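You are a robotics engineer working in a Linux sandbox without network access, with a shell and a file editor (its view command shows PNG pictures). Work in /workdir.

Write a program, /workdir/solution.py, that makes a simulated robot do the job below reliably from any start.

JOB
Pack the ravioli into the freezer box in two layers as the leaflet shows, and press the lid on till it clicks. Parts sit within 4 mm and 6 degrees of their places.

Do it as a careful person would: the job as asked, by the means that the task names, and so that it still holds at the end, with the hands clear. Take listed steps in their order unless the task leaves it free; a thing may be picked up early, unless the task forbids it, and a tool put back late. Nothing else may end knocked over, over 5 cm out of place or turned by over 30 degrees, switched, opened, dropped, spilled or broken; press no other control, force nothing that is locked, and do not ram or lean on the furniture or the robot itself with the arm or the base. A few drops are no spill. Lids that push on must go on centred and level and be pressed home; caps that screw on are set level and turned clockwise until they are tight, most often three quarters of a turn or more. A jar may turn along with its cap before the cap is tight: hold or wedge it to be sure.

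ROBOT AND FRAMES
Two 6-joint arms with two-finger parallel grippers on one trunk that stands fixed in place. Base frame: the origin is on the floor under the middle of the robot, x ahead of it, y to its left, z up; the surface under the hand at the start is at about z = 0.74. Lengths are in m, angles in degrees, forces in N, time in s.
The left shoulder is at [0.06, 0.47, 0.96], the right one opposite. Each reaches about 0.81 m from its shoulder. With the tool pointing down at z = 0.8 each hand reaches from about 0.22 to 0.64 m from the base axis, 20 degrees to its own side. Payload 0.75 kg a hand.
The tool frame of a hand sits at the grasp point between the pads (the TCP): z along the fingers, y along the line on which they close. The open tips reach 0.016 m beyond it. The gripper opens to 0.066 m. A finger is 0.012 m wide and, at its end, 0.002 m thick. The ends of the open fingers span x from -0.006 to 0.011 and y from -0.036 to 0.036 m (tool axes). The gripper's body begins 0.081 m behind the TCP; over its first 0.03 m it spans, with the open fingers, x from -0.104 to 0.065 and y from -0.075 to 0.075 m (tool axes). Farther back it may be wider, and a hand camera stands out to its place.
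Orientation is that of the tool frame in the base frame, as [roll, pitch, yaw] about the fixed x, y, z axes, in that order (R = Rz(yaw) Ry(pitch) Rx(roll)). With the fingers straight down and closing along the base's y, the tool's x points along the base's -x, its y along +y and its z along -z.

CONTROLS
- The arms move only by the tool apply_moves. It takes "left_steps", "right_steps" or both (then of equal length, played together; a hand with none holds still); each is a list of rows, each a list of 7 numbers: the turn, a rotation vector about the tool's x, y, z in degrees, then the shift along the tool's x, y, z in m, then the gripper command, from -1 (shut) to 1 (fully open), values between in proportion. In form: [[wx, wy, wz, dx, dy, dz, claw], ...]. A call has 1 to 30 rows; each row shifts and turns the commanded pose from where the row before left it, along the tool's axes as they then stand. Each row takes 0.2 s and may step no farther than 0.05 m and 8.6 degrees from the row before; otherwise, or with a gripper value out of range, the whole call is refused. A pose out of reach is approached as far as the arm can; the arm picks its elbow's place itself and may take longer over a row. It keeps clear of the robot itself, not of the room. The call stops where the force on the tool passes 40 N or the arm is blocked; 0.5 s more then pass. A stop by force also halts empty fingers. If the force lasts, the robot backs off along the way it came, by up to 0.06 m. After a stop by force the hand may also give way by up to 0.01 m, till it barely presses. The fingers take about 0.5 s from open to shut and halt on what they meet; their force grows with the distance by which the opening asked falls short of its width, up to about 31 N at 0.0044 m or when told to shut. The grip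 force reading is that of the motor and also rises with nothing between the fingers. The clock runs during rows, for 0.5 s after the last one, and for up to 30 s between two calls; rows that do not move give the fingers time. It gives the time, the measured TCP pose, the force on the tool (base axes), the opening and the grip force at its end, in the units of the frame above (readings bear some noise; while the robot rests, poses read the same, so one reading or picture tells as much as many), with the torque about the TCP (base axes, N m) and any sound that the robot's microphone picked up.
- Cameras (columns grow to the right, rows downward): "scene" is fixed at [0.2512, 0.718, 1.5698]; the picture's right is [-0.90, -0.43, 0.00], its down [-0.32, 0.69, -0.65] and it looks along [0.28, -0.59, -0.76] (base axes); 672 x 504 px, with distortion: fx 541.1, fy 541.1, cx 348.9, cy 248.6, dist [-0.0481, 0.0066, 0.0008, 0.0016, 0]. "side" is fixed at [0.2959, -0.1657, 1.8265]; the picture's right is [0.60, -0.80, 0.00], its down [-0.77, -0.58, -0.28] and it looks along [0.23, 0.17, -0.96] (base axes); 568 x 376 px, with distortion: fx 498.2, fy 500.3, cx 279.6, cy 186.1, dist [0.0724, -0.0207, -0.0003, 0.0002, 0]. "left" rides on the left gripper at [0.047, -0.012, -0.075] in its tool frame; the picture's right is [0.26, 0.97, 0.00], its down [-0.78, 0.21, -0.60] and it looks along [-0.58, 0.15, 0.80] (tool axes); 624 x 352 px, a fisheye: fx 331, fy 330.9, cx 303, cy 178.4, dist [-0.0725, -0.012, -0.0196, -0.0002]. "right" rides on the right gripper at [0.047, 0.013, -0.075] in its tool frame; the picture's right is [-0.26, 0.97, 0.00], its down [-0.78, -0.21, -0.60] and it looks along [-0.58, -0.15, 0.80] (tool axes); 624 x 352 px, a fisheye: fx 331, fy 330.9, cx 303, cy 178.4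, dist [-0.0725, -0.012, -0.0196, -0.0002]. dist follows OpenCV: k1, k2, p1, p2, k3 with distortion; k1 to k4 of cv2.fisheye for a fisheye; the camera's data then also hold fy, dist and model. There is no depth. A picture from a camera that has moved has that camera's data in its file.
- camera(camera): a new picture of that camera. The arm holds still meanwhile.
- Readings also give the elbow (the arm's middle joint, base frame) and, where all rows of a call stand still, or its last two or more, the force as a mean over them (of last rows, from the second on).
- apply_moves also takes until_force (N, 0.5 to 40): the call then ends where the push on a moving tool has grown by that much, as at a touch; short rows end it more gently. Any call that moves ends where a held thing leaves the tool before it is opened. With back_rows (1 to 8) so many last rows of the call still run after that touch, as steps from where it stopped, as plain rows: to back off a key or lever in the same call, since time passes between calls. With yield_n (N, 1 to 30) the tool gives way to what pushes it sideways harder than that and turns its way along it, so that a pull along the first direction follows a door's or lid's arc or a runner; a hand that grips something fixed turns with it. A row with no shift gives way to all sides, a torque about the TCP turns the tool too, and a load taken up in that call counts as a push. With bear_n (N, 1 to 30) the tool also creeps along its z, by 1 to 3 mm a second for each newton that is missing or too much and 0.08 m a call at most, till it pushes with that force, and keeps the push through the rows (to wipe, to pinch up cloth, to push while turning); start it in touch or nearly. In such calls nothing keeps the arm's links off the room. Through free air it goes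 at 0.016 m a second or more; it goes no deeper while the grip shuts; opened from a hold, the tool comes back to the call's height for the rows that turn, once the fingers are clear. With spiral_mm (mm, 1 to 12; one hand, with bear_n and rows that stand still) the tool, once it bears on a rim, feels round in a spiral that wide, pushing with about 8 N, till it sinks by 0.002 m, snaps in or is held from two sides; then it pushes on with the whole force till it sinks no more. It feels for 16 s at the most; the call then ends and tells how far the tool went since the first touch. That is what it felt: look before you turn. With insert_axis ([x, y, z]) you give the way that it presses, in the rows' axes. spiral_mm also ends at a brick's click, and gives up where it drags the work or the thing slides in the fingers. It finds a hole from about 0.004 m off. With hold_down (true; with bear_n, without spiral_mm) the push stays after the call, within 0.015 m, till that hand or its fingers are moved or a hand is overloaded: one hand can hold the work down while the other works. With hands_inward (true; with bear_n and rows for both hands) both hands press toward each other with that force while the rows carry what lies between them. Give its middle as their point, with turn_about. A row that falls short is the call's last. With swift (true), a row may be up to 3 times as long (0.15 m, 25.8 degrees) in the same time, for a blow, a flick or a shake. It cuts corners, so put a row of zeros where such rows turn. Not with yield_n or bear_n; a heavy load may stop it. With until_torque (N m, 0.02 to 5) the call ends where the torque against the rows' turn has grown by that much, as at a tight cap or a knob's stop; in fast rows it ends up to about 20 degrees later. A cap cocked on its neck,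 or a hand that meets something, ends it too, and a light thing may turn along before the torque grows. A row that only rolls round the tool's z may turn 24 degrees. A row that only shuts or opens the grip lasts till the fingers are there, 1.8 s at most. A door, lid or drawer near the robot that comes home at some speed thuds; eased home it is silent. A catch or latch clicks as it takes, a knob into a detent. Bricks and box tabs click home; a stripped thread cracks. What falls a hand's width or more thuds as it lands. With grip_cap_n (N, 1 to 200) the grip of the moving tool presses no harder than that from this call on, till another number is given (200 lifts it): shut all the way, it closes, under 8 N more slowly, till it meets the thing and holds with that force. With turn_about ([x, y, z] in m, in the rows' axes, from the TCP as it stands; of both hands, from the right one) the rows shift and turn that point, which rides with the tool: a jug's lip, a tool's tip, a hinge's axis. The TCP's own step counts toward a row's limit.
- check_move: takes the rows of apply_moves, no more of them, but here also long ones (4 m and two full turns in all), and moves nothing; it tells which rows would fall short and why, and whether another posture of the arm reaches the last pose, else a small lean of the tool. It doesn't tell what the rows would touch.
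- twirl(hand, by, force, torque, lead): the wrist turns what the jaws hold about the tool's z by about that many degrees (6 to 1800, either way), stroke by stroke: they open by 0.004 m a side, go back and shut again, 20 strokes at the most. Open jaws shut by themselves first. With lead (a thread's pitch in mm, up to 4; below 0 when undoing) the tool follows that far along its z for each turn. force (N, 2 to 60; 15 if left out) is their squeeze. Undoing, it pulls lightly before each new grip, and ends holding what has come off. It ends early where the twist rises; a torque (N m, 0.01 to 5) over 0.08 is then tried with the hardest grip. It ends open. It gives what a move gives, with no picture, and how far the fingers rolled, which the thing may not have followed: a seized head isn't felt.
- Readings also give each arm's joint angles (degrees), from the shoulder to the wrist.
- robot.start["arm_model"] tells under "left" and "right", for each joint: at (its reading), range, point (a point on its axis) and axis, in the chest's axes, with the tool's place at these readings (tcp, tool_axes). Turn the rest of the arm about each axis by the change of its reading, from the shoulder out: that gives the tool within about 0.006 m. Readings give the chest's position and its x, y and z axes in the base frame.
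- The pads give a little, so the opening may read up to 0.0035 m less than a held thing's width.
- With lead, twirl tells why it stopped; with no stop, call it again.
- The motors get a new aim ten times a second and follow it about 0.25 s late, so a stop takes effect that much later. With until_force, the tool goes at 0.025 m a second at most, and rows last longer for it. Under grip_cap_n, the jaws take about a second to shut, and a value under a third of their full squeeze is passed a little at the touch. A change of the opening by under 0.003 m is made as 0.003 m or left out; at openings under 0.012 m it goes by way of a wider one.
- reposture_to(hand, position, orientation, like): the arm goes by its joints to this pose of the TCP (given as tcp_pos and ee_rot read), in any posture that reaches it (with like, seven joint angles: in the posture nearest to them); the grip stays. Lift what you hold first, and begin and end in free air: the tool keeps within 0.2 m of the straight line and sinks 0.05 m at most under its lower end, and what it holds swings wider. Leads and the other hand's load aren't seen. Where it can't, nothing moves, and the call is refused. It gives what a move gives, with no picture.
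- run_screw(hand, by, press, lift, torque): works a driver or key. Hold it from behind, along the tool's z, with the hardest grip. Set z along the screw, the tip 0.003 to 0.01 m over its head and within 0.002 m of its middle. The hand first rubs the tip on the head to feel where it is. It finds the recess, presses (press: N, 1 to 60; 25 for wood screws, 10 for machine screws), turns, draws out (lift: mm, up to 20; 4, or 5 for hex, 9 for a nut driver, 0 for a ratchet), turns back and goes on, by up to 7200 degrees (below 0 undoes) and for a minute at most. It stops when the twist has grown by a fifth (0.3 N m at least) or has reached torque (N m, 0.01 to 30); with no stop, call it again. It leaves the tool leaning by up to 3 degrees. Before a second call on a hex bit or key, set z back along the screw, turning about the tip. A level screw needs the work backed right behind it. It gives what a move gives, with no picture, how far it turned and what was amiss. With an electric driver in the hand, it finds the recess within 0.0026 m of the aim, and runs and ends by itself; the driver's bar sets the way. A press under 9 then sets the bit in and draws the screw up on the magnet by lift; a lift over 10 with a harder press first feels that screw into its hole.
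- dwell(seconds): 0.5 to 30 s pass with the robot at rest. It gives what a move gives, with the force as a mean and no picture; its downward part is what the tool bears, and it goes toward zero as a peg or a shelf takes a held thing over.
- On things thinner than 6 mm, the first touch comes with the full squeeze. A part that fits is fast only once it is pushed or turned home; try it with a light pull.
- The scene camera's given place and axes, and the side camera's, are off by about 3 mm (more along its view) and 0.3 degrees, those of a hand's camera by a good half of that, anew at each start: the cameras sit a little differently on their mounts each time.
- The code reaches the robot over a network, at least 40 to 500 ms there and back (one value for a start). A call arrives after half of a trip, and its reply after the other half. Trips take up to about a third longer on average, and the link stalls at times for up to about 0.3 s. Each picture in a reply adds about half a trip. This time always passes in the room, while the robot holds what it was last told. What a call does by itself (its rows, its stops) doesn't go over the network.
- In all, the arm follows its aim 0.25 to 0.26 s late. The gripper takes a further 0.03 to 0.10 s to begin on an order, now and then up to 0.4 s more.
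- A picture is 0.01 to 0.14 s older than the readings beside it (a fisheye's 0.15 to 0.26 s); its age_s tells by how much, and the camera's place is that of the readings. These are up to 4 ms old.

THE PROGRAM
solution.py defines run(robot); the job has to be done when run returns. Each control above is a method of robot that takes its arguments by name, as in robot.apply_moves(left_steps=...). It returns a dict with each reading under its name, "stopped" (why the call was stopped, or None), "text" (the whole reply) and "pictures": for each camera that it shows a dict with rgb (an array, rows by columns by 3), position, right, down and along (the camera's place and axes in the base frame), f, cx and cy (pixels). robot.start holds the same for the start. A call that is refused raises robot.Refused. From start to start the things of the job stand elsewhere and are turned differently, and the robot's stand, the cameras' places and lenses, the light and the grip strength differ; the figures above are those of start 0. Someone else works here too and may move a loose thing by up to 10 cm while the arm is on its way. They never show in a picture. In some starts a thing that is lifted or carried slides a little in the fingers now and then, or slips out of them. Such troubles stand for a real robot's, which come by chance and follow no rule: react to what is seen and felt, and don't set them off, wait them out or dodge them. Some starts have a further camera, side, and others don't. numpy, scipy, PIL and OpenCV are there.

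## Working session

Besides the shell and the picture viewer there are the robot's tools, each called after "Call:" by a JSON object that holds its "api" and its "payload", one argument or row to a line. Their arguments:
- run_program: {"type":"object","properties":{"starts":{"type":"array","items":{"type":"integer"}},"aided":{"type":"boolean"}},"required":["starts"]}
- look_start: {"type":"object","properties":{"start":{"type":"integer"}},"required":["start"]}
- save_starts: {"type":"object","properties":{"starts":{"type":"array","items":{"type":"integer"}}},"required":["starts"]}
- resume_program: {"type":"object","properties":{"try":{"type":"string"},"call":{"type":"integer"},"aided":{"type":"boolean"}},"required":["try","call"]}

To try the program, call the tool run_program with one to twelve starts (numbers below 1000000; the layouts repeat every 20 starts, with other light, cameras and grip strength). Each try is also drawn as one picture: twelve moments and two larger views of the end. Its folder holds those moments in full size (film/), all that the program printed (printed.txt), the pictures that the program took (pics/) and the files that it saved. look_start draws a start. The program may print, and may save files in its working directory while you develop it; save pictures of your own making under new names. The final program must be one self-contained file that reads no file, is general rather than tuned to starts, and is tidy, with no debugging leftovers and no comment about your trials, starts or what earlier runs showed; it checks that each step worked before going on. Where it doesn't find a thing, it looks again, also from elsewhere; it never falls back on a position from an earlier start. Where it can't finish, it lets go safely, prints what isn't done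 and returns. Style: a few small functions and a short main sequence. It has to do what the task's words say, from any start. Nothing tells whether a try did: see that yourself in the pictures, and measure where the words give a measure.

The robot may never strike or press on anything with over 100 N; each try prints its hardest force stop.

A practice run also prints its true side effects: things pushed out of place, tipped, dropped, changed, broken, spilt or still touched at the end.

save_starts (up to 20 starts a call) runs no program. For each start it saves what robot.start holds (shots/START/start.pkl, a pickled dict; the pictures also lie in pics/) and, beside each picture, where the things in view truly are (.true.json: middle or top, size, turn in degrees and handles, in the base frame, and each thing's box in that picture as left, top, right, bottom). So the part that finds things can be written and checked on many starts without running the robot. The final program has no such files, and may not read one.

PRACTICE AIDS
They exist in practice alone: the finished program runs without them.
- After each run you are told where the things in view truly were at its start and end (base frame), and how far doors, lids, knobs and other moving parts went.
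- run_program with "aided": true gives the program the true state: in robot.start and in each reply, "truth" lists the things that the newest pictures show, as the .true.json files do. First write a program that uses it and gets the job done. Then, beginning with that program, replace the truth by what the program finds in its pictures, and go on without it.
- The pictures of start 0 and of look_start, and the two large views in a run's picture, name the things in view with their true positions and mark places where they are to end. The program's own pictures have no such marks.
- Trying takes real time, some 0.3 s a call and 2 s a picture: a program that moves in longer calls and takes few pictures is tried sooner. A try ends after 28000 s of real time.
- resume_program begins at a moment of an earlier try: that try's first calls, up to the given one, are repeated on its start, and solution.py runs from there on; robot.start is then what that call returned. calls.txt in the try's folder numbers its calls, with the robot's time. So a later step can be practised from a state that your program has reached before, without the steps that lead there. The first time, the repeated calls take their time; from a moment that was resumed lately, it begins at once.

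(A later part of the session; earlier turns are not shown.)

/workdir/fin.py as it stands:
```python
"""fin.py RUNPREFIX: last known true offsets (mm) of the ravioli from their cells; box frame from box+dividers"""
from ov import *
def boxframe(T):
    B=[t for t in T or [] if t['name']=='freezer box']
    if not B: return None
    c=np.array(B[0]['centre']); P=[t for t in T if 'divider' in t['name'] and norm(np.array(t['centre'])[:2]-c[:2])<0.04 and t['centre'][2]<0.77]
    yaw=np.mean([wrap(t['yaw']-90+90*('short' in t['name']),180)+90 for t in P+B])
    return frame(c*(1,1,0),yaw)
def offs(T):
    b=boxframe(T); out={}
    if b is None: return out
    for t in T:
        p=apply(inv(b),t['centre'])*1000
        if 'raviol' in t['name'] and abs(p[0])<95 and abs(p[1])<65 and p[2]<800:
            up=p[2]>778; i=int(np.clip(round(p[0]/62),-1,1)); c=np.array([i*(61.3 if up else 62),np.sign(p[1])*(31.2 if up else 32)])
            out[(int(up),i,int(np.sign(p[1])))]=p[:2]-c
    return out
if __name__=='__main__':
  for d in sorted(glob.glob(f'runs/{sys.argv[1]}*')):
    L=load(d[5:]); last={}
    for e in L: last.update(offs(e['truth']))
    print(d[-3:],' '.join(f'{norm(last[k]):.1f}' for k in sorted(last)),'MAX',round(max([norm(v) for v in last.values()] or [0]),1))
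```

Call:
{"api": "run_program", "payload": {
  "starts": [145,146,147,148,149,151,153,154,155,156,160,170],
  "aided": true
}}

```text
start 145: the program ran to its end; ended at 1613 s after 787 calls; force stops 0; side effects: none; picture: runs/027_start145/film.png
truly, at the start (base frame, m): freezer box middle [0.459, -0.087, 0.779], turned 78.0 degrees; long divider middle [0.3, -0.05, 0.763], turned -90.0 degrees; short divider middle [0.345, 0.028, 0.763], turned -90.0 degrees; short divider middle [0.345, -0.128, 0.763], turned -90.0 degrees; box shelf middle [0.347, -0.31, 0.765], turned -88.0 degrees; orange raviolo middle [0.283, 0.308, 0.761], turned 160.0 degrees; orange raviolo middle [0.392, 0.311, 0.761], turned 13.0 degrees; orange raviolo middle [0.56, 0.423, 0.749], turned 121.0 degrees; orange raviolo middle [0.557, 0.093, 0.761], turned 72.0 degrees; orange raviolo middle [0.474, 0.274, 0.761], turned -66.0 degrees; orange raviolo middle [0.632, 0.221, 0.749], turned 7.0 degrees; green raviolo middle [0.315, 0.22, 0.761], turned -135.0 degrees; pink raviolo middle [0.396, 0.119, 0.761], turned -26.0 degrees; green raviolo middle [0.55, 0.198, 0.761], turned -51.0 degrees; green raviolo middle [0.285, 0.104, 0.761], turned -23.0 degrees; pink raviolo middle [0.462, 0.385, 0.761], turned 143.0 degrees
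truly, at the end (base frame, m): freezer box middle [0.498, -0.348, 0.779], turned 88.0 degrees; long divider middle [0.498, -0.349, 0.767], turned -92.0 degrees; short divider middle [0.498, -0.318, 0.767], turned 178.0 degrees; short divider middle [0.496, -0.379, 0.767], turned 178.0 degrees; box shelf middle [0.497, -0.349, 0.791], turned -92.0 degrees; orange raviolo middle [0.462, -0.41, 0.765], turned 172.0 degrees; orange raviolo middle [0.465, -0.348, 0.765], turned 10.0 degrees; orange raviolo middle [0.526, -0.412, 0.765], turned -14.0 degrees; orange raviolo middle [0.469, -0.283, 0.765], turned 29.0 degrees; orange raviolo middle [0.533, -0.287, 0.765], turned 3.0 degrees; green raviolo middle [0.463, -0.409, 0.79], turned -75.0 degrees; pink raviolo middle [0.466, -0.346, 0.79], turned -9.0 degrees; green raviolo middle [0.532, -0.288, 0.79], turned -39.0 degrees; green raviolo middle [0.527, -0.412, 0.79], turned -81.0 degrees; pink raviolo middle [0.527, -0.349, 0.79], turned 164.0 degrees; green raviolo middle [0.468, -0.285, 0.79], turned -119.0 degrees
[252] the orange raviolo is off its place
[377] the orange raviolo is off its place
[512] the pink raviolo is off its place
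[782]    !! call 782 heard: snap
[786] The box is packed and its lid has clicked.
[787] END clock 1612.1

start 146: the program ran to its end; ended at 1224 s after 725 calls; force stops 0; side effects: none; picture: runs/027_start146/film.png
truly, at the start (base frame, m): freezer box middle [0.462, -0.011, 0.779], turned -135.0 degrees; long divider middle [0.288, 0.01, 0.763], turned -90.0 degrees; short divider middle [0.334, 0.088, 0.763], turned -90.0 degrees; short divider middle [0.333, -0.068, 0.763], turned -90.0 degrees; box shelf middle [0.334, -0.25, 0.765], turned -88.0 degrees; orange raviolo middle [0.387, 0.333, 0.761], turned 0.0 degrees; orange raviolo middle [0.462, 0.252, 0.761], turned 101.0 degrees; orange raviolo middle [0.623, 0.442, 0.749], turned 101.0 degrees; orange raviolo middle [0.552, 0.15, 0.761], turned -77.0 degrees; orange raviolo middle [0.428, 0.409, 0.761], turned -54.0 degrees; orange raviolo middle [0.633, 0.336, 0.749], turned 65.0 degrees; green raviolo middle [0.303, 0.411, 0.761], turned 163.0 degrees; pink raviolo middle [0.278, 0.146, 0.761], turned 107.0 degrees; green raviolo middle [0.54, 0.256, 0.761], turned -51.0 degrees; green raviolo middle [0.463, 0.18, 0.761], turned -18.0 degrees; pink raviolo middle [0.316, 0.222, 0.761], turned -83.0 degrees
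truly, at the end (base frame, m): freezer box middle [0.492, -0.284, 0.779], turned -89.0 degrees; long divider middle [0.491, -0.284, 0.767], turned -89.0 degrees; short divider middle [0.49, -0.253, 0.767], turned -178.0 degrees; short divider middle [0.492, -0.315, 0.767], turned -179.0 degrees; box shelf middle [0.49, -0.285, 0.791], turned -89.0 degrees; orange raviolo middle [0.523, -0.283, 0.765], turned -26.0 degrees; orange raviolo middle [0.525, -0.345, 0.765], turned 77.0 degrees; orange raviolo middle [0.458, -0.222, 0.765], turned 62.0 degrees; orange raviolo middle [0.46, -0.348, 0.765], turned -32.0 degrees; orange raviolo middle [0.459, -0.286, 0.765], turned -8.0 degrees; orange raviolo middle [0.523, -0.221, 0.765], turned 70.0 degrees; green raviolo middle [0.524, -0.345, 0.79], turned 115.0 degrees; pink raviolo middle [0.461, -0.286, 0.79], turned 106.0 degrees; green raviolo middle [0.52, -0.222, 0.79], turned -116.0 degrees; green raviolo middle [0.46, -0.347, 0.79], turned 64.0 degrees; pink raviolo middle [0.523, -0.285, 0.79], turned -80.0 degrees
[187] the orange raviolo was not gripped
[533] the green raviolo was not gripped
[720]    !! call 720 heard: snap
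[724] The box is packed and its lid has clicked.
[725] END clock 1223.9

start 147: the program ran to its end; ended at 1192 s after 682 calls; force stops 0; side effects: none; picture: runs/027_start147/film.png
truly, at the start (base frame, m): freezer box middle [0.47, -0.093, 0.779], turned -90.0 degrees; long divider middle [0.295, -0.095, 0.763], turned -90.0 degrees; short divider middle [0.34, -0.016, 0.763], turned -90.0 degrees; short divider middle [0.341, -0.172, 0.763], turned -90.0 degrees; box shelf middle [0.344, -0.354, 0.765], turned -88.0 degrees; orange raviolo middle [0.412, 0.226, 0.761], turned 102.0 degrees; orange raviolo middle [0.39, 0.151, 0.761], turned -50.0 degrees; orange raviolo middle [0.621, 0.297, 0.749], turned -77.0 degrees; orange raviolo middle [0.56, 0.068, 0.761], turned 75.0 degrees; orange raviolo middle [0.317, 0.311, 0.761], turned 6.0 degrees; orange raviolo middle [0.642, 0.188, 0.749], turned -74.0 degrees; green raviolo middle [0.466, 0.151, 0.761], turned -9.0 degrees; pink raviolo middle [0.39, 0.074, 0.761], turned -26.0 degrees; green raviolo middle [0.543, 0.155, 0.761], turned -50.0 degrees; green raviolo middle [0.467, 0.078, 0.761], turned -17.0 degrees; pink raviolo middle [0.34, 0.23, 0.761], turned -117.0 degrees
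truly, at the end (base frame, m): freezer box middle [0.495, -0.394, 0.779], turned -90.0 degrees; long divider middle [0.495, -0.394, 0.767], turned -90.0 degrees; short divider middle [0.495, -0.363, 0.767], turned 180.0 degrees; short divider middle [0.495, -0.425, 0.767], turned 180.0 degrees; box shelf middle [0.496, -0.395, 0.791], turned -90.0 degrees; orange raviolo middle [0.527, -0.395, 0.765], turned 70.0 degrees; orange raviolo middle [0.462, -0.332, 0.765], turned -74.0 degrees; orange raviolo middle [0.526, -0.456, 0.765], turned -135.0 degrees; orange raviolo middle [0.463, -0.395, 0.765], turned 48.0 degrees; orange raviolo middle [0.462, -0.457, 0.765], turned 95.0 degrees; orange raviolo middle [0.527, -0.332, 0.765], turned -82.0 degrees; green raviolo middle [0.526, -0.334, 0.79], turned 9.0 degrees; pink raviolo middle [0.464, -0.393, 0.79], turned -3.0 degrees; green raviolo middle [0.464, -0.332, 0.79], turned -94.0 degrees; green raviolo middle [0.463, -0.456, 0.79], turned 40.0 degrees; pink raviolo middle [0.525, -0.395, 0.79], turned -140.0 degrees
[54] the long divider does not go down
[677]    !! call 677 heard: snap
[681] The box is packed and its lid has clicked.
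[682] END clock 1191.8

start 148: the program ran to its end; ended at 1283 s after 725 calls; force stops 0; side effects: none; picture: runs/027_start148/film.png
truly, at the start (base frame, m): freezer box middle [0.475, -0.081, 0.779], turned 22.0 degrees; long divider middle [0.3, -0.05, 0.763], turned -90.0 degrees; short divider middle [0.345, 0.028, 0.763], turned -90.0 degrees; short divider middle [0.345, -0.128, 0.763], turned -90.0 degrees; box shelf middle [0.347, -0.31, 0.765], turned -88.0 degrees; orange raviolo middle [0.4, 0.215, 0.761], turned -53.0 degrees; orange raviolo middle [0.303, 0.198, 0.761], turned -109.0 degrees; orange raviolo middle [0.49, 0.447, 0.749], turned 1.0 degrees; orange raviolo middle [0.301, 0.124, 0.761], turned 100.0 degrees; orange raviolo middle [0.28, 0.273, 0.761], turned -166.0 degrees; orange raviolo middle [0.513, 0.317, 0.761], turned -132.0 degrees; green raviolo middle [0.473, 0.195, 0.761], turned -9.0 degrees; pink raviolo middle [0.396, 0.119, 0.761], turned -26.0 degrees; green raviolo middle [0.615, 0.204, 0.749], turned 18.0 degrees; green raviolo middle [0.473, 0.121, 0.761], turned -17.0 degrees; pink raviolo middle [0.39, 0.385, 0.761], turned 59.0 degrees
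truly, at the end (base frame, m): freezer box middle [0.511, -0.349, 0.779], turned 90.0 degrees; long divider middle [0.51, -0.35, 0.767], turned -90.0 degrees; short divider middle [0.51, -0.319, 0.767], turned -180.0 degrees; short divider middle [0.51, -0.381, 0.767], turned 180.0 degrees; box shelf middle [0.51, -0.349, 0.791], turned -90.0 degrees; orange raviolo middle [0.478, -0.288, 0.765], turned -65.0 degrees; orange raviolo middle [0.477, -0.412, 0.765], turned -21.0 degrees; orange raviolo middle [0.479, -0.35, 0.765], turned -21.0 degrees; orange raviolo middle [0.541, -0.35, 0.765], turned 37.0 degrees; orange raviolo middle [0.542, -0.412, 0.765], turned 106.0 degrees; green raviolo middle [0.48, -0.288, 0.79], turned -45.0 degrees; pink raviolo middle [0.479, -0.35, 0.79], turned 21.0 degrees; green raviolo middle [0.541, -0.288, 0.79], turned -22.0 degrees; green raviolo middle [0.477, -0.41, 0.79], turned 64.0 degrees; pink raviolo middle [0.541, -0.35, 0.79], turned 78.0 degrees; green raviolo middle [0.539, -0.411, 0.79], turned 95.0 degrees
[191]    !! call 191 stopped: stopped in row 5 (right hand): the held thing left the tool; the commanded pose is now the measured one
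[191] the orange raviolo slipped out of the fingers
[352] the orange raviolo is not where it was
[400] the orange raviolo is off its place
[417]    !! call 417 stopped: stopped in row 5 (right hand): the held thing left the tool; the commanded pose is now the measured one
[417] the shelf slipped out of the fingers
[720]    !! call 720 heard: snap
[724] The box is packed and its lid has clicked.
[725] END clock 1283.1

start 149: the program ran to its end; ended at 1256 s after 698 calls; force stops 0; side effects: none; picture: runs/027_start149/film.png
truly, at the start (base frame, m): freezer box middle [0.525, 0.0, 0.779], turned -90.0 degrees; long divider middle [0.35, 0.0, 0.763], turned -90.0 degrees; short divider middle [0.395, 0.078, 0.763], turned -90.0 degrees; short divider middle [0.395, -0.078, 0.763], turned -90.0 degrees; box shelf middle [0.397, -0.26, 0.765], turned -88.0 degrees; orange raviolo middle [0.451, 0.395, 0.761], turned 85.0 degrees; orange raviolo middle [0.306, 0.146, 0.757], turned -97.0 degrees; orange raviolo middle [0.585, 0.473, 0.749], turned -13.0 degrees; orange raviolo middle [0.599, 0.145, 0.761], turned 9.0 degrees; orange raviolo middle [0.435, 0.26, 0.761], turned 143.0 degrees; orange raviolo middle [0.681, 0.263, 0.749], turned 153.0 degrees; green raviolo middle [0.356, 0.219, 0.761], turned 150.0 degrees; pink raviolo middle [0.446, 0.169, 0.761], turned -26.0 degrees; green raviolo middle [0.6, 0.248, 0.761], turned -51.0 degrees; green raviolo middle [0.523, 0.171, 0.761], turned -17.0 degrees; pink raviolo middle [0.341, 0.357, 0.761], turned -117.0 degrees
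truly, at the end (base frame, m): freezer box middle [0.553, -0.304, 0.779], turned -90.0 degrees; long divider middle [0.552, -0.304, 0.767], turned -90.0 degrees; short divider middle [0.552, -0.273, 0.767], turned -180.0 degrees; short divider middle [0.552, -0.335, 0.767], turned -180.0 degrees; box shelf middle [0.552, -0.304, 0.791], turned -90.0 degrees; orange raviolo middle [0.521, -0.304, 0.765], turned 162.0 degrees; orange raviolo middle [0.522, -0.366, 0.765], turned -37.0 degrees; orange raviolo middle [0.584, -0.366, 0.765], turned -180.0 degrees; orange raviolo middle [0.519, -0.242, 0.765], turned 1.0 degrees; orange raviolo middle [0.583, -0.241, 0.765], turned 167.0 degrees; green raviolo middle [0.521, -0.365, 0.79], turned -160.0 degrees; pink raviolo middle [0.582, -0.304, 0.79], turned -42.0 degrees; green raviolo middle [0.582, -0.243, 0.79], turned -39.0 degrees; green raviolo middle [0.581, -0.365, 0.79], turned -76.0 degrees; pink raviolo middle [0.521, -0.305, 0.79], turned -103.0 degrees; green raviolo middle [0.52, -0.244, 0.79], turned -89.0 degrees
[257]    !! call 257 stopped: stopped in row 1 (left hand): the held thing left the tool; the commanded pose is now the measured one
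[257] the orange raviolo slipped out of the fingers
[693]    !! call 693 heard: snap
[697] The box is packed and its lid has clicked.
[698] END clock 1255.4

start 151: the program ran to its end; ended at 1424 s after 856 calls; force stops 0; side effects: none; picture: runs/027_start151/film.png
truly, at the start (base frame, m): freezer box middle [0.485, -0.028, 0.779], turned 178.0 degrees; long divider middle [0.3, -0.05, 0.763], turned -90.0 degrees; short divider middle [0.345, 0.028, 0.763], turned -90.0 degrees; short divider middle [0.345, -0.128, 0.763], turned -90.0 degrees; box shelf middle [0.347, -0.31, 0.765], turned -88.0 degrees; orange raviolo middle [0.271, 0.297, 0.761], turned 91.0 degrees; orange raviolo middle [0.467, 0.271, 0.761], turned 119.0 degrees; orange raviolo middle [0.479, 0.425, 0.749], turned -76.0 degrees; orange raviolo middle [0.55, 0.12, 0.761], turned -29.0 degrees; orange raviolo middle [0.318, 0.213, 0.761], turned -83.0 degrees; orange raviolo middle [0.63, 0.269, 0.749], turned 109.0 degrees; green raviolo middle [0.461, 0.164, 0.761], turned 86.0 degrees; pink raviolo middle [0.292, 0.113, 0.761], turned -4.0 degrees; green raviolo middle [0.55, 0.198, 0.761], turned -51.0 degrees; green raviolo middle [0.388, 0.158, 0.761], turned 12.0 degrees; pink raviolo middle [0.355, 0.379, 0.761], turned 163.0 degrees
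truly, at the end (base frame, m): freezer box middle [0.505, -0.349, 0.779], turned 88.0 degrees; long divider middle [0.505, -0.349, 0.767], turned -92.0 degrees; short divider middle [0.504, -0.38, 0.767], turned 178.0 degrees; short divider middle [0.506, -0.318, 0.767], turned 178.0 degrees; box shelf middle [0.503, -0.35, 0.791], turned -92.0 degrees; orange raviolo middle [0.538, -0.288, 0.765], turned 68.0 degrees; orange raviolo middle [0.472, -0.349, 0.765], turned 127.0 degrees; orange raviolo middle [0.537, -0.352, 0.765], turned -75.0 degrees; orange raviolo middle [0.469, -0.411, 0.765], turned 38.0 degrees; orange raviolo middle [0.474, -0.287, 0.765], turned -99.0 degrees; orange raviolo middle [0.533, -0.414, 0.765], turned 58.0 degrees; green raviolo middle [0.538, -0.29, 0.79], turned 119.0 degrees; pink raviolo middle [0.474, -0.348, 0.79], turned -24.0 degrees; green raviolo middle [0.471, -0.41, 0.79], turned -11.0 degrees; green raviolo middle [0.476, -0.287, 0.79], turned -3.0 degrees; pink raviolo middle [0.535, -0.349, 0.79], turned -158.0 degrees
[26]    !! call 26 stopped: stopped in row 14 (right hand): the held thing left the tool; the commanded pose is now the measured one
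[26] the box slipped out of the fingers
[41]    !! call 41 stopped: stopped in row 8 (right hand): the held thing left the tool; the commanded pose is now the measured one
[41] the box slipped out of the fingers
[334] the orange raviolo is off its place
[363] the orange raviolo is off its place
[594] the pink raviolo is off its place
[705]    !! call 705 stopped: stopped in row 6 (right hand): the held thing left the tool; the commanded pose is now the measured one
[705] the green raviolo slipped out of the fingers
[754]    !! call 754 stopped: stopped in row 1 (left hand): the held thing left the tool; the commanded pose is now the measured one
[754] the green raviolo slipped out of the fingers
[851]    !! call 851 heard: snap
[855] The box is packed and its lid has clicked.
[856] END clock 1424.0

start 153: the program ran to its end; ended at 1323 s after 706 calls; force stops 0; side effects: none; picture: runs/027_start153/film.png
truly, at the start (base frame, m): freezer box middle [0.475, -0.1, 0.779], turned -90.0 degrees; long divider middle [0.3, -0.1, 0.763], turned -90.0 degrees; short divider middle [0.345, -0.022, 0.763], turned -90.0 degrees; short divider middle [0.345, -0.178, 0.763], turned -90.0 degrees; box shelf middle [0.347, -0.36, 0.765], turned -88.0 degrees; orange raviolo middle [0.269, 0.206, 0.761], turned 49.0 degrees; orange raviolo middle [0.298, 0.128, 0.761], turned -56.0 degrees; orange raviolo middle [0.531, 0.37, 0.749], turned -10.0 degrees; orange raviolo middle [0.55, 0.048, 0.761], turned 28.0 degrees; orange raviolo middle [0.307, 0.292, 0.761], turned -129.0 degrees; orange raviolo middle [0.648, 0.194, 0.749], turned 110.0 degrees; green raviolo middle [0.449, 0.199, 0.761], turned 15.0 degrees; pink raviolo middle [0.445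, 0.074, 0.761], turned -75.0 degrees; green raviolo middle [0.528, 0.125, 0.761], turned 95.0 degrees; green raviolo middle [0.271, 0.044, 0.761], turned 41.0 degrees; pink raviolo middle [0.392, 0.274, 0.761], turned 48.0 degrees
truly, at the end (base frame, m): freezer box middle [0.515, -0.395, 0.779], turned -92.0 degrees; long divider middle [0.514, -0.395, 0.767], turned -92.0 degrees; short divider middle [0.515, -0.364, 0.767], turned 178.0 degrees; short divider middle [0.513, -0.426, 0.767], turned 178.0 degrees; box shelf middle [0.514, -0.395, 0.791], turned -92.0 degrees; orange raviolo middle [0.479, -0.457, 0.765], turned 74.0 degrees; orange raviolo middle [0.483, -0.333, 0.765], turned -103.0 degrees; orange raviolo middle [0.545, -0.396, 0.765], turned -9.0 degrees; orange raviolo middle [0.482, -0.395, 0.765], turned 3.0 degrees; orange raviolo middle [0.544, -0.458, 0.765], turned -153.0 degrees; orange raviolo middle [0.548, -0.335, 0.765], turned 122.0 degrees; pink raviolo middle [0.483, -0.395, 0.79], turned -48.0 degrees; green raviolo middle [0.542, -0.458, 0.79], turned 85.0 degrees; green raviolo middle [0.484, -0.334, 0.79], turned -13.0 degrees; pink raviolo middle [0.544, -0.397, 0.79], turned 17.0 degrees; green raviolo middle [0.48, -0.455, 0.79], turned -116.0 degrees
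[181] the orange raviolo is not where it was
[701]    !! call 701 heard: snap
[705] The box is packed and its lid has clicked.
[706] END clock 1322.3

start 154: the program ran to its end; ended at 1202 s after 715 calls; force stops 0; side effects: none; picture: runs/027_start154/film.png
truly, at the start (base frame, m): freezer box middle [0.475, -0.1, 0.779], turned -90.0 degrees; long divider middle [0.3, -0.1, 0.763], turned -90.0 degrees; short divider middle [0.345, -0.022, 0.763], turned -90.0 degrees; short divider middle [0.345, -0.178, 0.763], turned -90.0 degrees; box shelf middle [0.347, -0.36, 0.765], turned -88.0 degrees; orange raviolo middle [0.292, 0.297, 0.761], turned 22.0 degrees; orange raviolo middle [0.39, 0.329, 0.761], turned -45.0 degrees; orange raviolo middle [0.54, 0.398, 0.749], turned 50.0 degrees; orange raviolo middle [0.55, 0.071, 0.761], turned -29.0 degrees; orange raviolo middle [0.472, 0.239, 0.761], turned 122.0 degrees; orange raviolo middle [0.649, 0.22, 0.749], turned -74.0 degrees; green raviolo middle [0.419, 0.156, 0.761], turned 58.0 degrees; pink raviolo middle [0.415, 0.05, 0.761], turned -9.0 degrees; green raviolo middle [0.55, 0.148, 0.761], turned -51.0 degrees; green raviolo middle [0.303, 0.086, 0.761], turned -54.0 degrees; pink raviolo middle [0.281, 0.181, 0.761], turned -50.0 degrees
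truly, at the end (base frame, m): freezer box middle [0.499, -0.391, 0.779], turned -92.0 degrees; long divider middle [0.499, -0.392, 0.767], turned -92.0 degrees; short divider middle [0.5, -0.36, 0.767], turned 178.0 degrees; short divider middle [0.497, -0.422, 0.767], turned 178.0 degrees; box shelf middle [0.498, -0.392, 0.791], turned -92.0 degrees; orange raviolo middle [0.464, -0.453, 0.765], turned 74.0 degrees; orange raviolo middle [0.529, -0.456, 0.765], turned -32.0 degrees; orange raviolo middle [0.47, -0.328, 0.765], turned 26.0 degrees; orange raviolo middle [0.467, -0.392, 0.765], turned -52.0 degrees; orange raviolo middle [0.531, -0.394, 0.765], turned 78.0 degrees; orange raviolo middle [0.533, -0.332, 0.765], turned -62.0 degrees; green raviolo middle [0.527, -0.454, 0.79], turned 34.0 degrees; pink raviolo middle [0.529, -0.394, 0.79], turned -17.0 degrees; green raviolo middle [0.469, -0.33, 0.79], turned -85.0 degrees; green raviolo middle [0.531, -0.333, 0.79], turned -49.0 degrees; pink raviolo middle [0.467, -0.391, 0.79], turned -78.0 degrees
[23]    !! call 23 stopped: stopped in row 11 (right hand): the held thing left the tool; the commanded pose is now the measured one
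[23] the box slipped out of the fingers
[100] the short divider is off its place
[710]    !! call 710 heard: snap
[714] The box is packed and its lid has clicked.
[715] END clock 1202.2

start 155: the program ran to its end; ended at 1342 s after 693 calls; force stops 0; side effects: none; picture: runs/027_start155/film.png
truly, at the start (base frame, m): freezer box middle [0.54, 0.003, 0.779], turned -179.0 degrees; long divider middle [0.35, -0.05, 0.763], turned -90.0 degrees; short divider middle [0.395, 0.028, 0.763], turned -90.0 degrees; short divider middle [0.395, -0.128, 0.763], turned -90.0 degrees; box shelf middle [0.397, -0.31, 0.765], turned -88.0 degrees; orange raviolo middle [0.338, 0.196, 0.761], turned 110.0 degrees; orange raviolo middle [0.327, 0.3, 0.761], turned 31.0 degrees; orange raviolo middle [0.525, 0.372, 0.761], turned 49.0 degrees; orange raviolo middle [0.6, 0.12, 0.761], turned -29.0 degrees; orange raviolo middle [0.524, 0.274, 0.761], turned -66.0 degrees; orange raviolo middle [0.658, 0.274, 0.755], turned -104.0 degrees; green raviolo middle [0.523, 0.195, 0.761], turned -9.0 degrees; pink raviolo middle [0.446, 0.119, 0.761], turned -26.0 degrees; green raviolo middle [0.6, 0.198, 0.761], turned -51.0 degrees; green raviolo middle [0.523, 0.121, 0.761], turned -17.0 degrees; pink raviolo middle [0.433, 0.341, 0.761], turned 23.0 degrees
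truly, at the end (base frame, m): freezer box middle [0.551, -0.344, 0.779], turned 89.0 degrees; long divider middle [0.551, -0.344, 0.767], turned -91.0 degrees; short divider middle [0.552, -0.375, 0.767], turned 179.0 degrees; short divider middle [0.552, -0.313, 0.767], turned 179.0 degrees; box shelf middle [0.551, -0.344, 0.791], turned -91.0 degrees; orange raviolo middle [0.584, -0.283, 0.765], turned 87.0 degrees; orange raviolo middle [0.52, -0.281, 0.765], turned 12.0 degrees; orange raviolo middle [0.518, -0.406, 0.765], turned -176.0 degrees; orange raviolo middle [0.582, -0.407, 0.765], turned -88.0 degrees; orange raviolo middle [0.518, -0.344, 0.765], turned -34.0 degrees; orange raviolo middle [0.582, -0.345, 0.765], turned -142.0 degrees; green raviolo middle [0.58, -0.407, 0.79], turned -54.0 degrees; pink raviolo middle [0.581, -0.345, 0.79], turned -54.0 degrees; green raviolo middle [0.518, -0.404, 0.79], turned 66.0 degrees; green raviolo middle [0.583, -0.285, 0.79], turned 27.0 degrees; pink raviolo middle [0.519, -0.345, 0.79], turned 70.0 degrees
[255] the orange raviolo is not where it was
[688]    !! call 688 heard: snap
[692] The box is packed and its lid has clicked.
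[693] END clock 1341.9

start 156: the program ran to its end; ended at 1434 s after 701 calls; force stops 0; side effects: none; picture: runs/027_start156/film.png
truly, at the start (base frame, m): freezer box middle [0.48, -0.03, 0.779], turned -105.0 degrees; long divider middle [0.3, 0.0, 0.763], turned -90.0 degrees; short divider middle [0.345, 0.078, 0.763], turned -90.0 degrees; short divider middle [0.345, -0.078, 0.763], turned -90.0 degrees; box shelf middle [0.347, -0.26, 0.765], turned -88.0 degrees; orange raviolo middle [0.428, 0.431, 0.761], turned 75.0 degrees; orange raviolo middle [0.296, 0.244, 0.761], turned 169.0 degrees; orange raviolo middle [0.544, 0.486, 0.749], turned 100.0 degrees; orange raviolo middle [0.55, 0.171, 0.761], turned -29.0 degrees; orange raviolo middle [0.474, 0.324, 0.761], turned -66.0 degrees; orange raviolo middle [0.548, 0.321, 0.761], turned -29.0 degrees; green raviolo middle [0.286, 0.314, 0.761], turned -110.0 degrees; pink raviolo middle [0.396, 0.169, 0.761], turned -26.0 degrees; green raviolo middle [0.55, 0.248, 0.761], turned -51.0 degrees; green raviolo middle [0.473, 0.171, 0.761], turned -17.0 degrees; pink raviolo middle [0.326, 0.408, 0.761], turned 125.0 degrees
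truly, at the end (base frame, m): freezer box middle [0.495, -0.315, 0.779], turned -90.0 degrees; long divider middle [0.495, -0.316, 0.767], turned -90.0 degrees; short divider middle [0.495, -0.284, 0.767], turned 180.0 degrees; short divider middle [0.494, -0.347, 0.767], turned 179.0 degrees; box shelf middle [0.494, -0.316, 0.791], turned -90.0 degrees; orange raviolo middle [0.463, -0.314, 0.765], turned 164.0 degrees; orange raviolo middle [0.462, -0.378, 0.765], turned -141.0 degrees; orange raviolo middle [0.526, -0.378, 0.765], turned 30.0 degrees; orange raviolo middle [0.462, -0.253, 0.765], turned -84.0 degrees; orange raviolo middle [0.525, -0.315, 0.765], turned -122.0 degrees; orange raviolo middle [0.527, -0.254, 0.765], turned -44.0 degrees; green raviolo middle [0.525, -0.377, 0.79], turned 166.0 degrees; pink raviolo middle [0.526, -0.314, 0.79], turned -61.0 degrees; green raviolo middle [0.525, -0.255, 0.79], turned -76.0 degrees; green raviolo middle [0.463, -0.376, 0.79], turned 66.0 degrees; pink raviolo middle [0.464, -0.315, 0.79], turned -145.0 degrees
[19] the box is not where it was
[696]    !! call 696 heard: snap
[700] The box is packed and its lid has clicked.
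[701] END clock 1433.5

start 160: the program ran to its end; ended at 1509 s after 831 calls; force stops 0; side effects: none; picture: runs/027_start160/film.png
truly, at the start (base frame, m): freezer box middle [0.575, 0.0, 0.779], turned -90.0 degrees; long divider middle [0.4, 0.0, 0.763], turned -90.0 degrees; short divider middle [0.445, 0.078, 0.763], turned -90.0 degrees; short divider middle [0.445, -0.078, 0.763], turned -90.0 degrees; box shelf middle [0.447, -0.26, 0.765], turned -88.0 degrees; orange raviolo middle [0.489, 0.452, 0.757], turned -160.0 degrees; orange raviolo middle [0.544, 0.244, 0.761], turned 120.0 degrees; orange raviolo middle [0.735, 0.334, 0.749], turned -34.0 degrees; orange raviolo middle [0.629, 0.168, 0.761], turned -177.0 degrees; orange raviolo middle [0.524, 0.355, 0.761], turned -66.0 degrees; orange raviolo middle [0.605, 0.321, 0.761], turned 90.0 degrees; green raviolo middle [0.382, 0.254, 0.761], turned 86.0 degrees; pink raviolo middle [0.516, 0.16, 0.761], turned -31.0 degrees; green raviolo middle [0.65, 0.248, 0.761], turned -51.0 degrees; green raviolo middle [0.388, 0.178, 0.761], turned -20.0 degrees; pink raviolo middle [0.378, 0.366, 0.761], turned 53.0 degrees
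truly, at the end (base frame, m): freezer box middle [0.591, -0.303, 0.779], turned -91.0 degrees; long divider middle [0.591, -0.303, 0.767], turned -91.0 degrees; short divider middle [0.591, -0.272, 0.767], turned 180.0 degrees; short divider middle [0.59, -0.334, 0.767], turned 179.0 degrees; box shelf middle [0.591, -0.303, 0.791], turned 89.0 degrees; orange raviolo middle [0.56, -0.24, 0.765], turned -65.0 degrees; orange raviolo middle [0.622, -0.366, 0.765], turned 36.0 degrees; orange raviolo middle [0.624, -0.24, 0.765], turned -37.0 degrees; orange raviolo middle [0.557, -0.366, 0.765], turned 25.0 degrees; orange raviolo middle [0.558, -0.302, 0.765], turned -62.0 degrees; orange raviolo middle [0.623, -0.302, 0.765], turned 52.0 degrees; green raviolo middle [0.62, -0.365, 0.79], turned -30.0 degrees; pink raviolo middle [0.622, -0.304, 0.79], turned -65.0 degrees; green raviolo middle [0.622, -0.243, 0.79], turned 136.0 degrees; green raviolo middle [0.558, -0.364, 0.79], turned 135.0 degrees; pink raviolo middle [0.559, -0.303, 0.79], turned 94.0 degrees
[137] the orange raviolo was not gripped
[176]    !! call 176 stopped: stopped in row 1 (right hand): the held thing left the tool; the commanded pose is now the measured one
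[176] the orange raviolo slipped out of the fingers
[194]    !! call 194 stopped: stopped in row 5 (right hand): the held thing left the tool; the commanded pose is now the measured one
[194] the orange raviolo slipped out of the fingers
[223] the orange raviolo is off its place
[337] the orange raviolo is off its place
[643]    !! call 643 stopped: stopped in row 24 (right hand): the held thing left the tool; the commanded pose is now the measured one
[643] the green raviolo slipped out of the fingers
[826]    !! call 826 heard: snap
[830] The box is packed and its lid has clicked.
[831] END clock 1508.3

start 170: the program ran to its end; ended at 1687 s after 795 calls; force stops 0; side effects: none; picture: runs/027_start170/film.png
truly, at the start (base frame, m): freezer box middle [0.544, 0.045, 0.779], turned -94.0 degrees; long divider middle [0.391, 0.063, 0.763], turned -91.0 degrees; short divider middle [0.436, 0.141, 0.763], turned -91.0 degrees; short divider middle [0.435, -0.015, 0.763], turned -91.0 degrees; box shelf middle [0.435, -0.197, 0.765], turned -89.0 degrees; orange raviolo middle [0.371, 0.363, 0.761], turned -103.0 degrees; orange raviolo middle [0.387, 0.434, 0.761], turned -162.0 degrees; orange raviolo middle [0.581, 0.419, 0.761], turned -4.0 degrees; orange raviolo middle [0.642, 0.231, 0.761], turned -30.0 degrees; orange raviolo middle [0.446, 0.289, 0.761], turned -25.0 degrees; orange raviolo middle [0.734, 0.502, 0.749], turned 45.0 degrees; green raviolo middle [0.563, 0.347, 0.761], turned -93.0 degrees; pink raviolo middle [0.379, 0.208, 0.761], turned -77.0 degrees; green raviolo middle [0.643, 0.308, 0.761], turned -51.0 degrees; green raviolo middle [0.566, 0.232, 0.761], turned -18.0 degrees; pink raviolo middle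 [0.464, 0.487, 0.761], turned -115.0 degrees
truly, at the end (base frame, m): freezer box middle [0.586, -0.242, 0.779], turned -91.0 degrees; long divider middle [0.586, -0.242, 0.767], turned -91.0 degrees; short divider middle [0.587, -0.211, 0.767], turned 179.0 degrees; short divider middle [0.585, -0.273, 0.767], turned 178.0 degrees; box shelf middle [0.586, -0.242, 0.791], turned 89.0 degrees; orange raviolo middle [0.551, -0.304, 0.765], turned 60.0 degrees; orange raviolo middle [0.618, -0.305, 0.765], turned 91.0 degrees; orange raviolo middle [0.618, -0.243, 0.765], turned -54.0 degrees; orange raviolo middle [0.554, -0.18, 0.765], turned -22.0 degrees; orange raviolo middle [0.619, -0.181, 0.765], turned 0.0 degrees; orange raviolo middle [0.554, -0.24, 0.765], turned 53.0 degrees; green raviolo middle [0.619, -0.183, 0.79], turned -91.0 degrees; pink raviolo middle [0.554, -0.241, 0.79], turned -61.0 degrees; green raviolo middle [0.557, -0.18, 0.79], turned -39.0 degrees; green raviolo middle [0.552, -0.303, 0.79], turned 166.0 degrees; pink raviolo middle [0.616, -0.244, 0.79], turned 92.0 degrees
[168] the orange raviolo is off its place
[265] the orange raviolo is not where it was
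[378] the orange raviolo is off its place
[701] the green raviolo is off its place
[790]    !! call 790 heard: snap
[794] The box is packed and its lid has clicked.
[795] END clock 1685.9
```

```bash
cd /workdir && python3 fin.py 027 && wc -l src/* && cat mk.sh
```

```text
145 2.0 2.2 1.9 1.5 0.9 2.1 1.6 1.9 2.2 1.2 0.7 MAX 2.2
146 0.4 1.9 1.0 1.6 0.5 1.0 0.7 2.4 1.7 1.3 1.9 MAX 2.4
147 1.0 1.4 1.0 1.0 0.0 1.0 1.1 1.6 1.0 1.3 0.7 MAX 1.6
148 1.4 2.2 2.2 1.0 3.0 1.4 2.8 1.6 1.3 1.2 0.4 MAX 3.0
149 1.0 1.0 1.0 0.0 2.2 2.0 3.2 0.9 2.2 1.3 2.2 MAX 3.2
151 2.6 2.2 1.9 1.5 1.2 1.6 1.9 1.1 1.6 0.2 1.2 0.4 MAX 2.6
153 0.8 2.2 2.0 1.5 1.4 2.4 2.1 2.4 1.4 1.8 2.4 MAX 2.4
154 1.9 1.4 1.9 2.1 1.9 0.8 1.2 2.2 1.4 2.5 1.7 MAX 2.5
155 0.5 0.6 1.1 1.1 0.4 0.5 1.6 1.0 1.3 1.7 1.8 MAX 1.8
156 1.1 1.4 2.0 0.9 0.9 1.3 1.1 0.6 1.2 0.2 1.9 MAX 2.0
160 0.6 1.9 1.4 1.2 1.4 0.6 1.4 1.0 0.6 0.9 1.3 MAX 1.9
170 1.4 1.8 0.3 1.3 0.4 1.5 0.9 1.5 1.8 0.9 1.7 0.9 MAX 1.8
   82 src/a_geo.py
  220 src/b_vis.py
  206 src/c_arm.py
  261 src/d_skill.py
  260 src/e_job.py
   88 src/f_main.py
 1117 total
#!/bin/sh
cd /workdir; cat src/a_geo.py src/b_vis.py src/c_arm.py src/d_skill.py src/e_job.py src/f_main.py "$@" dev.py > solution.py; python3 -m py_compile solution.py
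```

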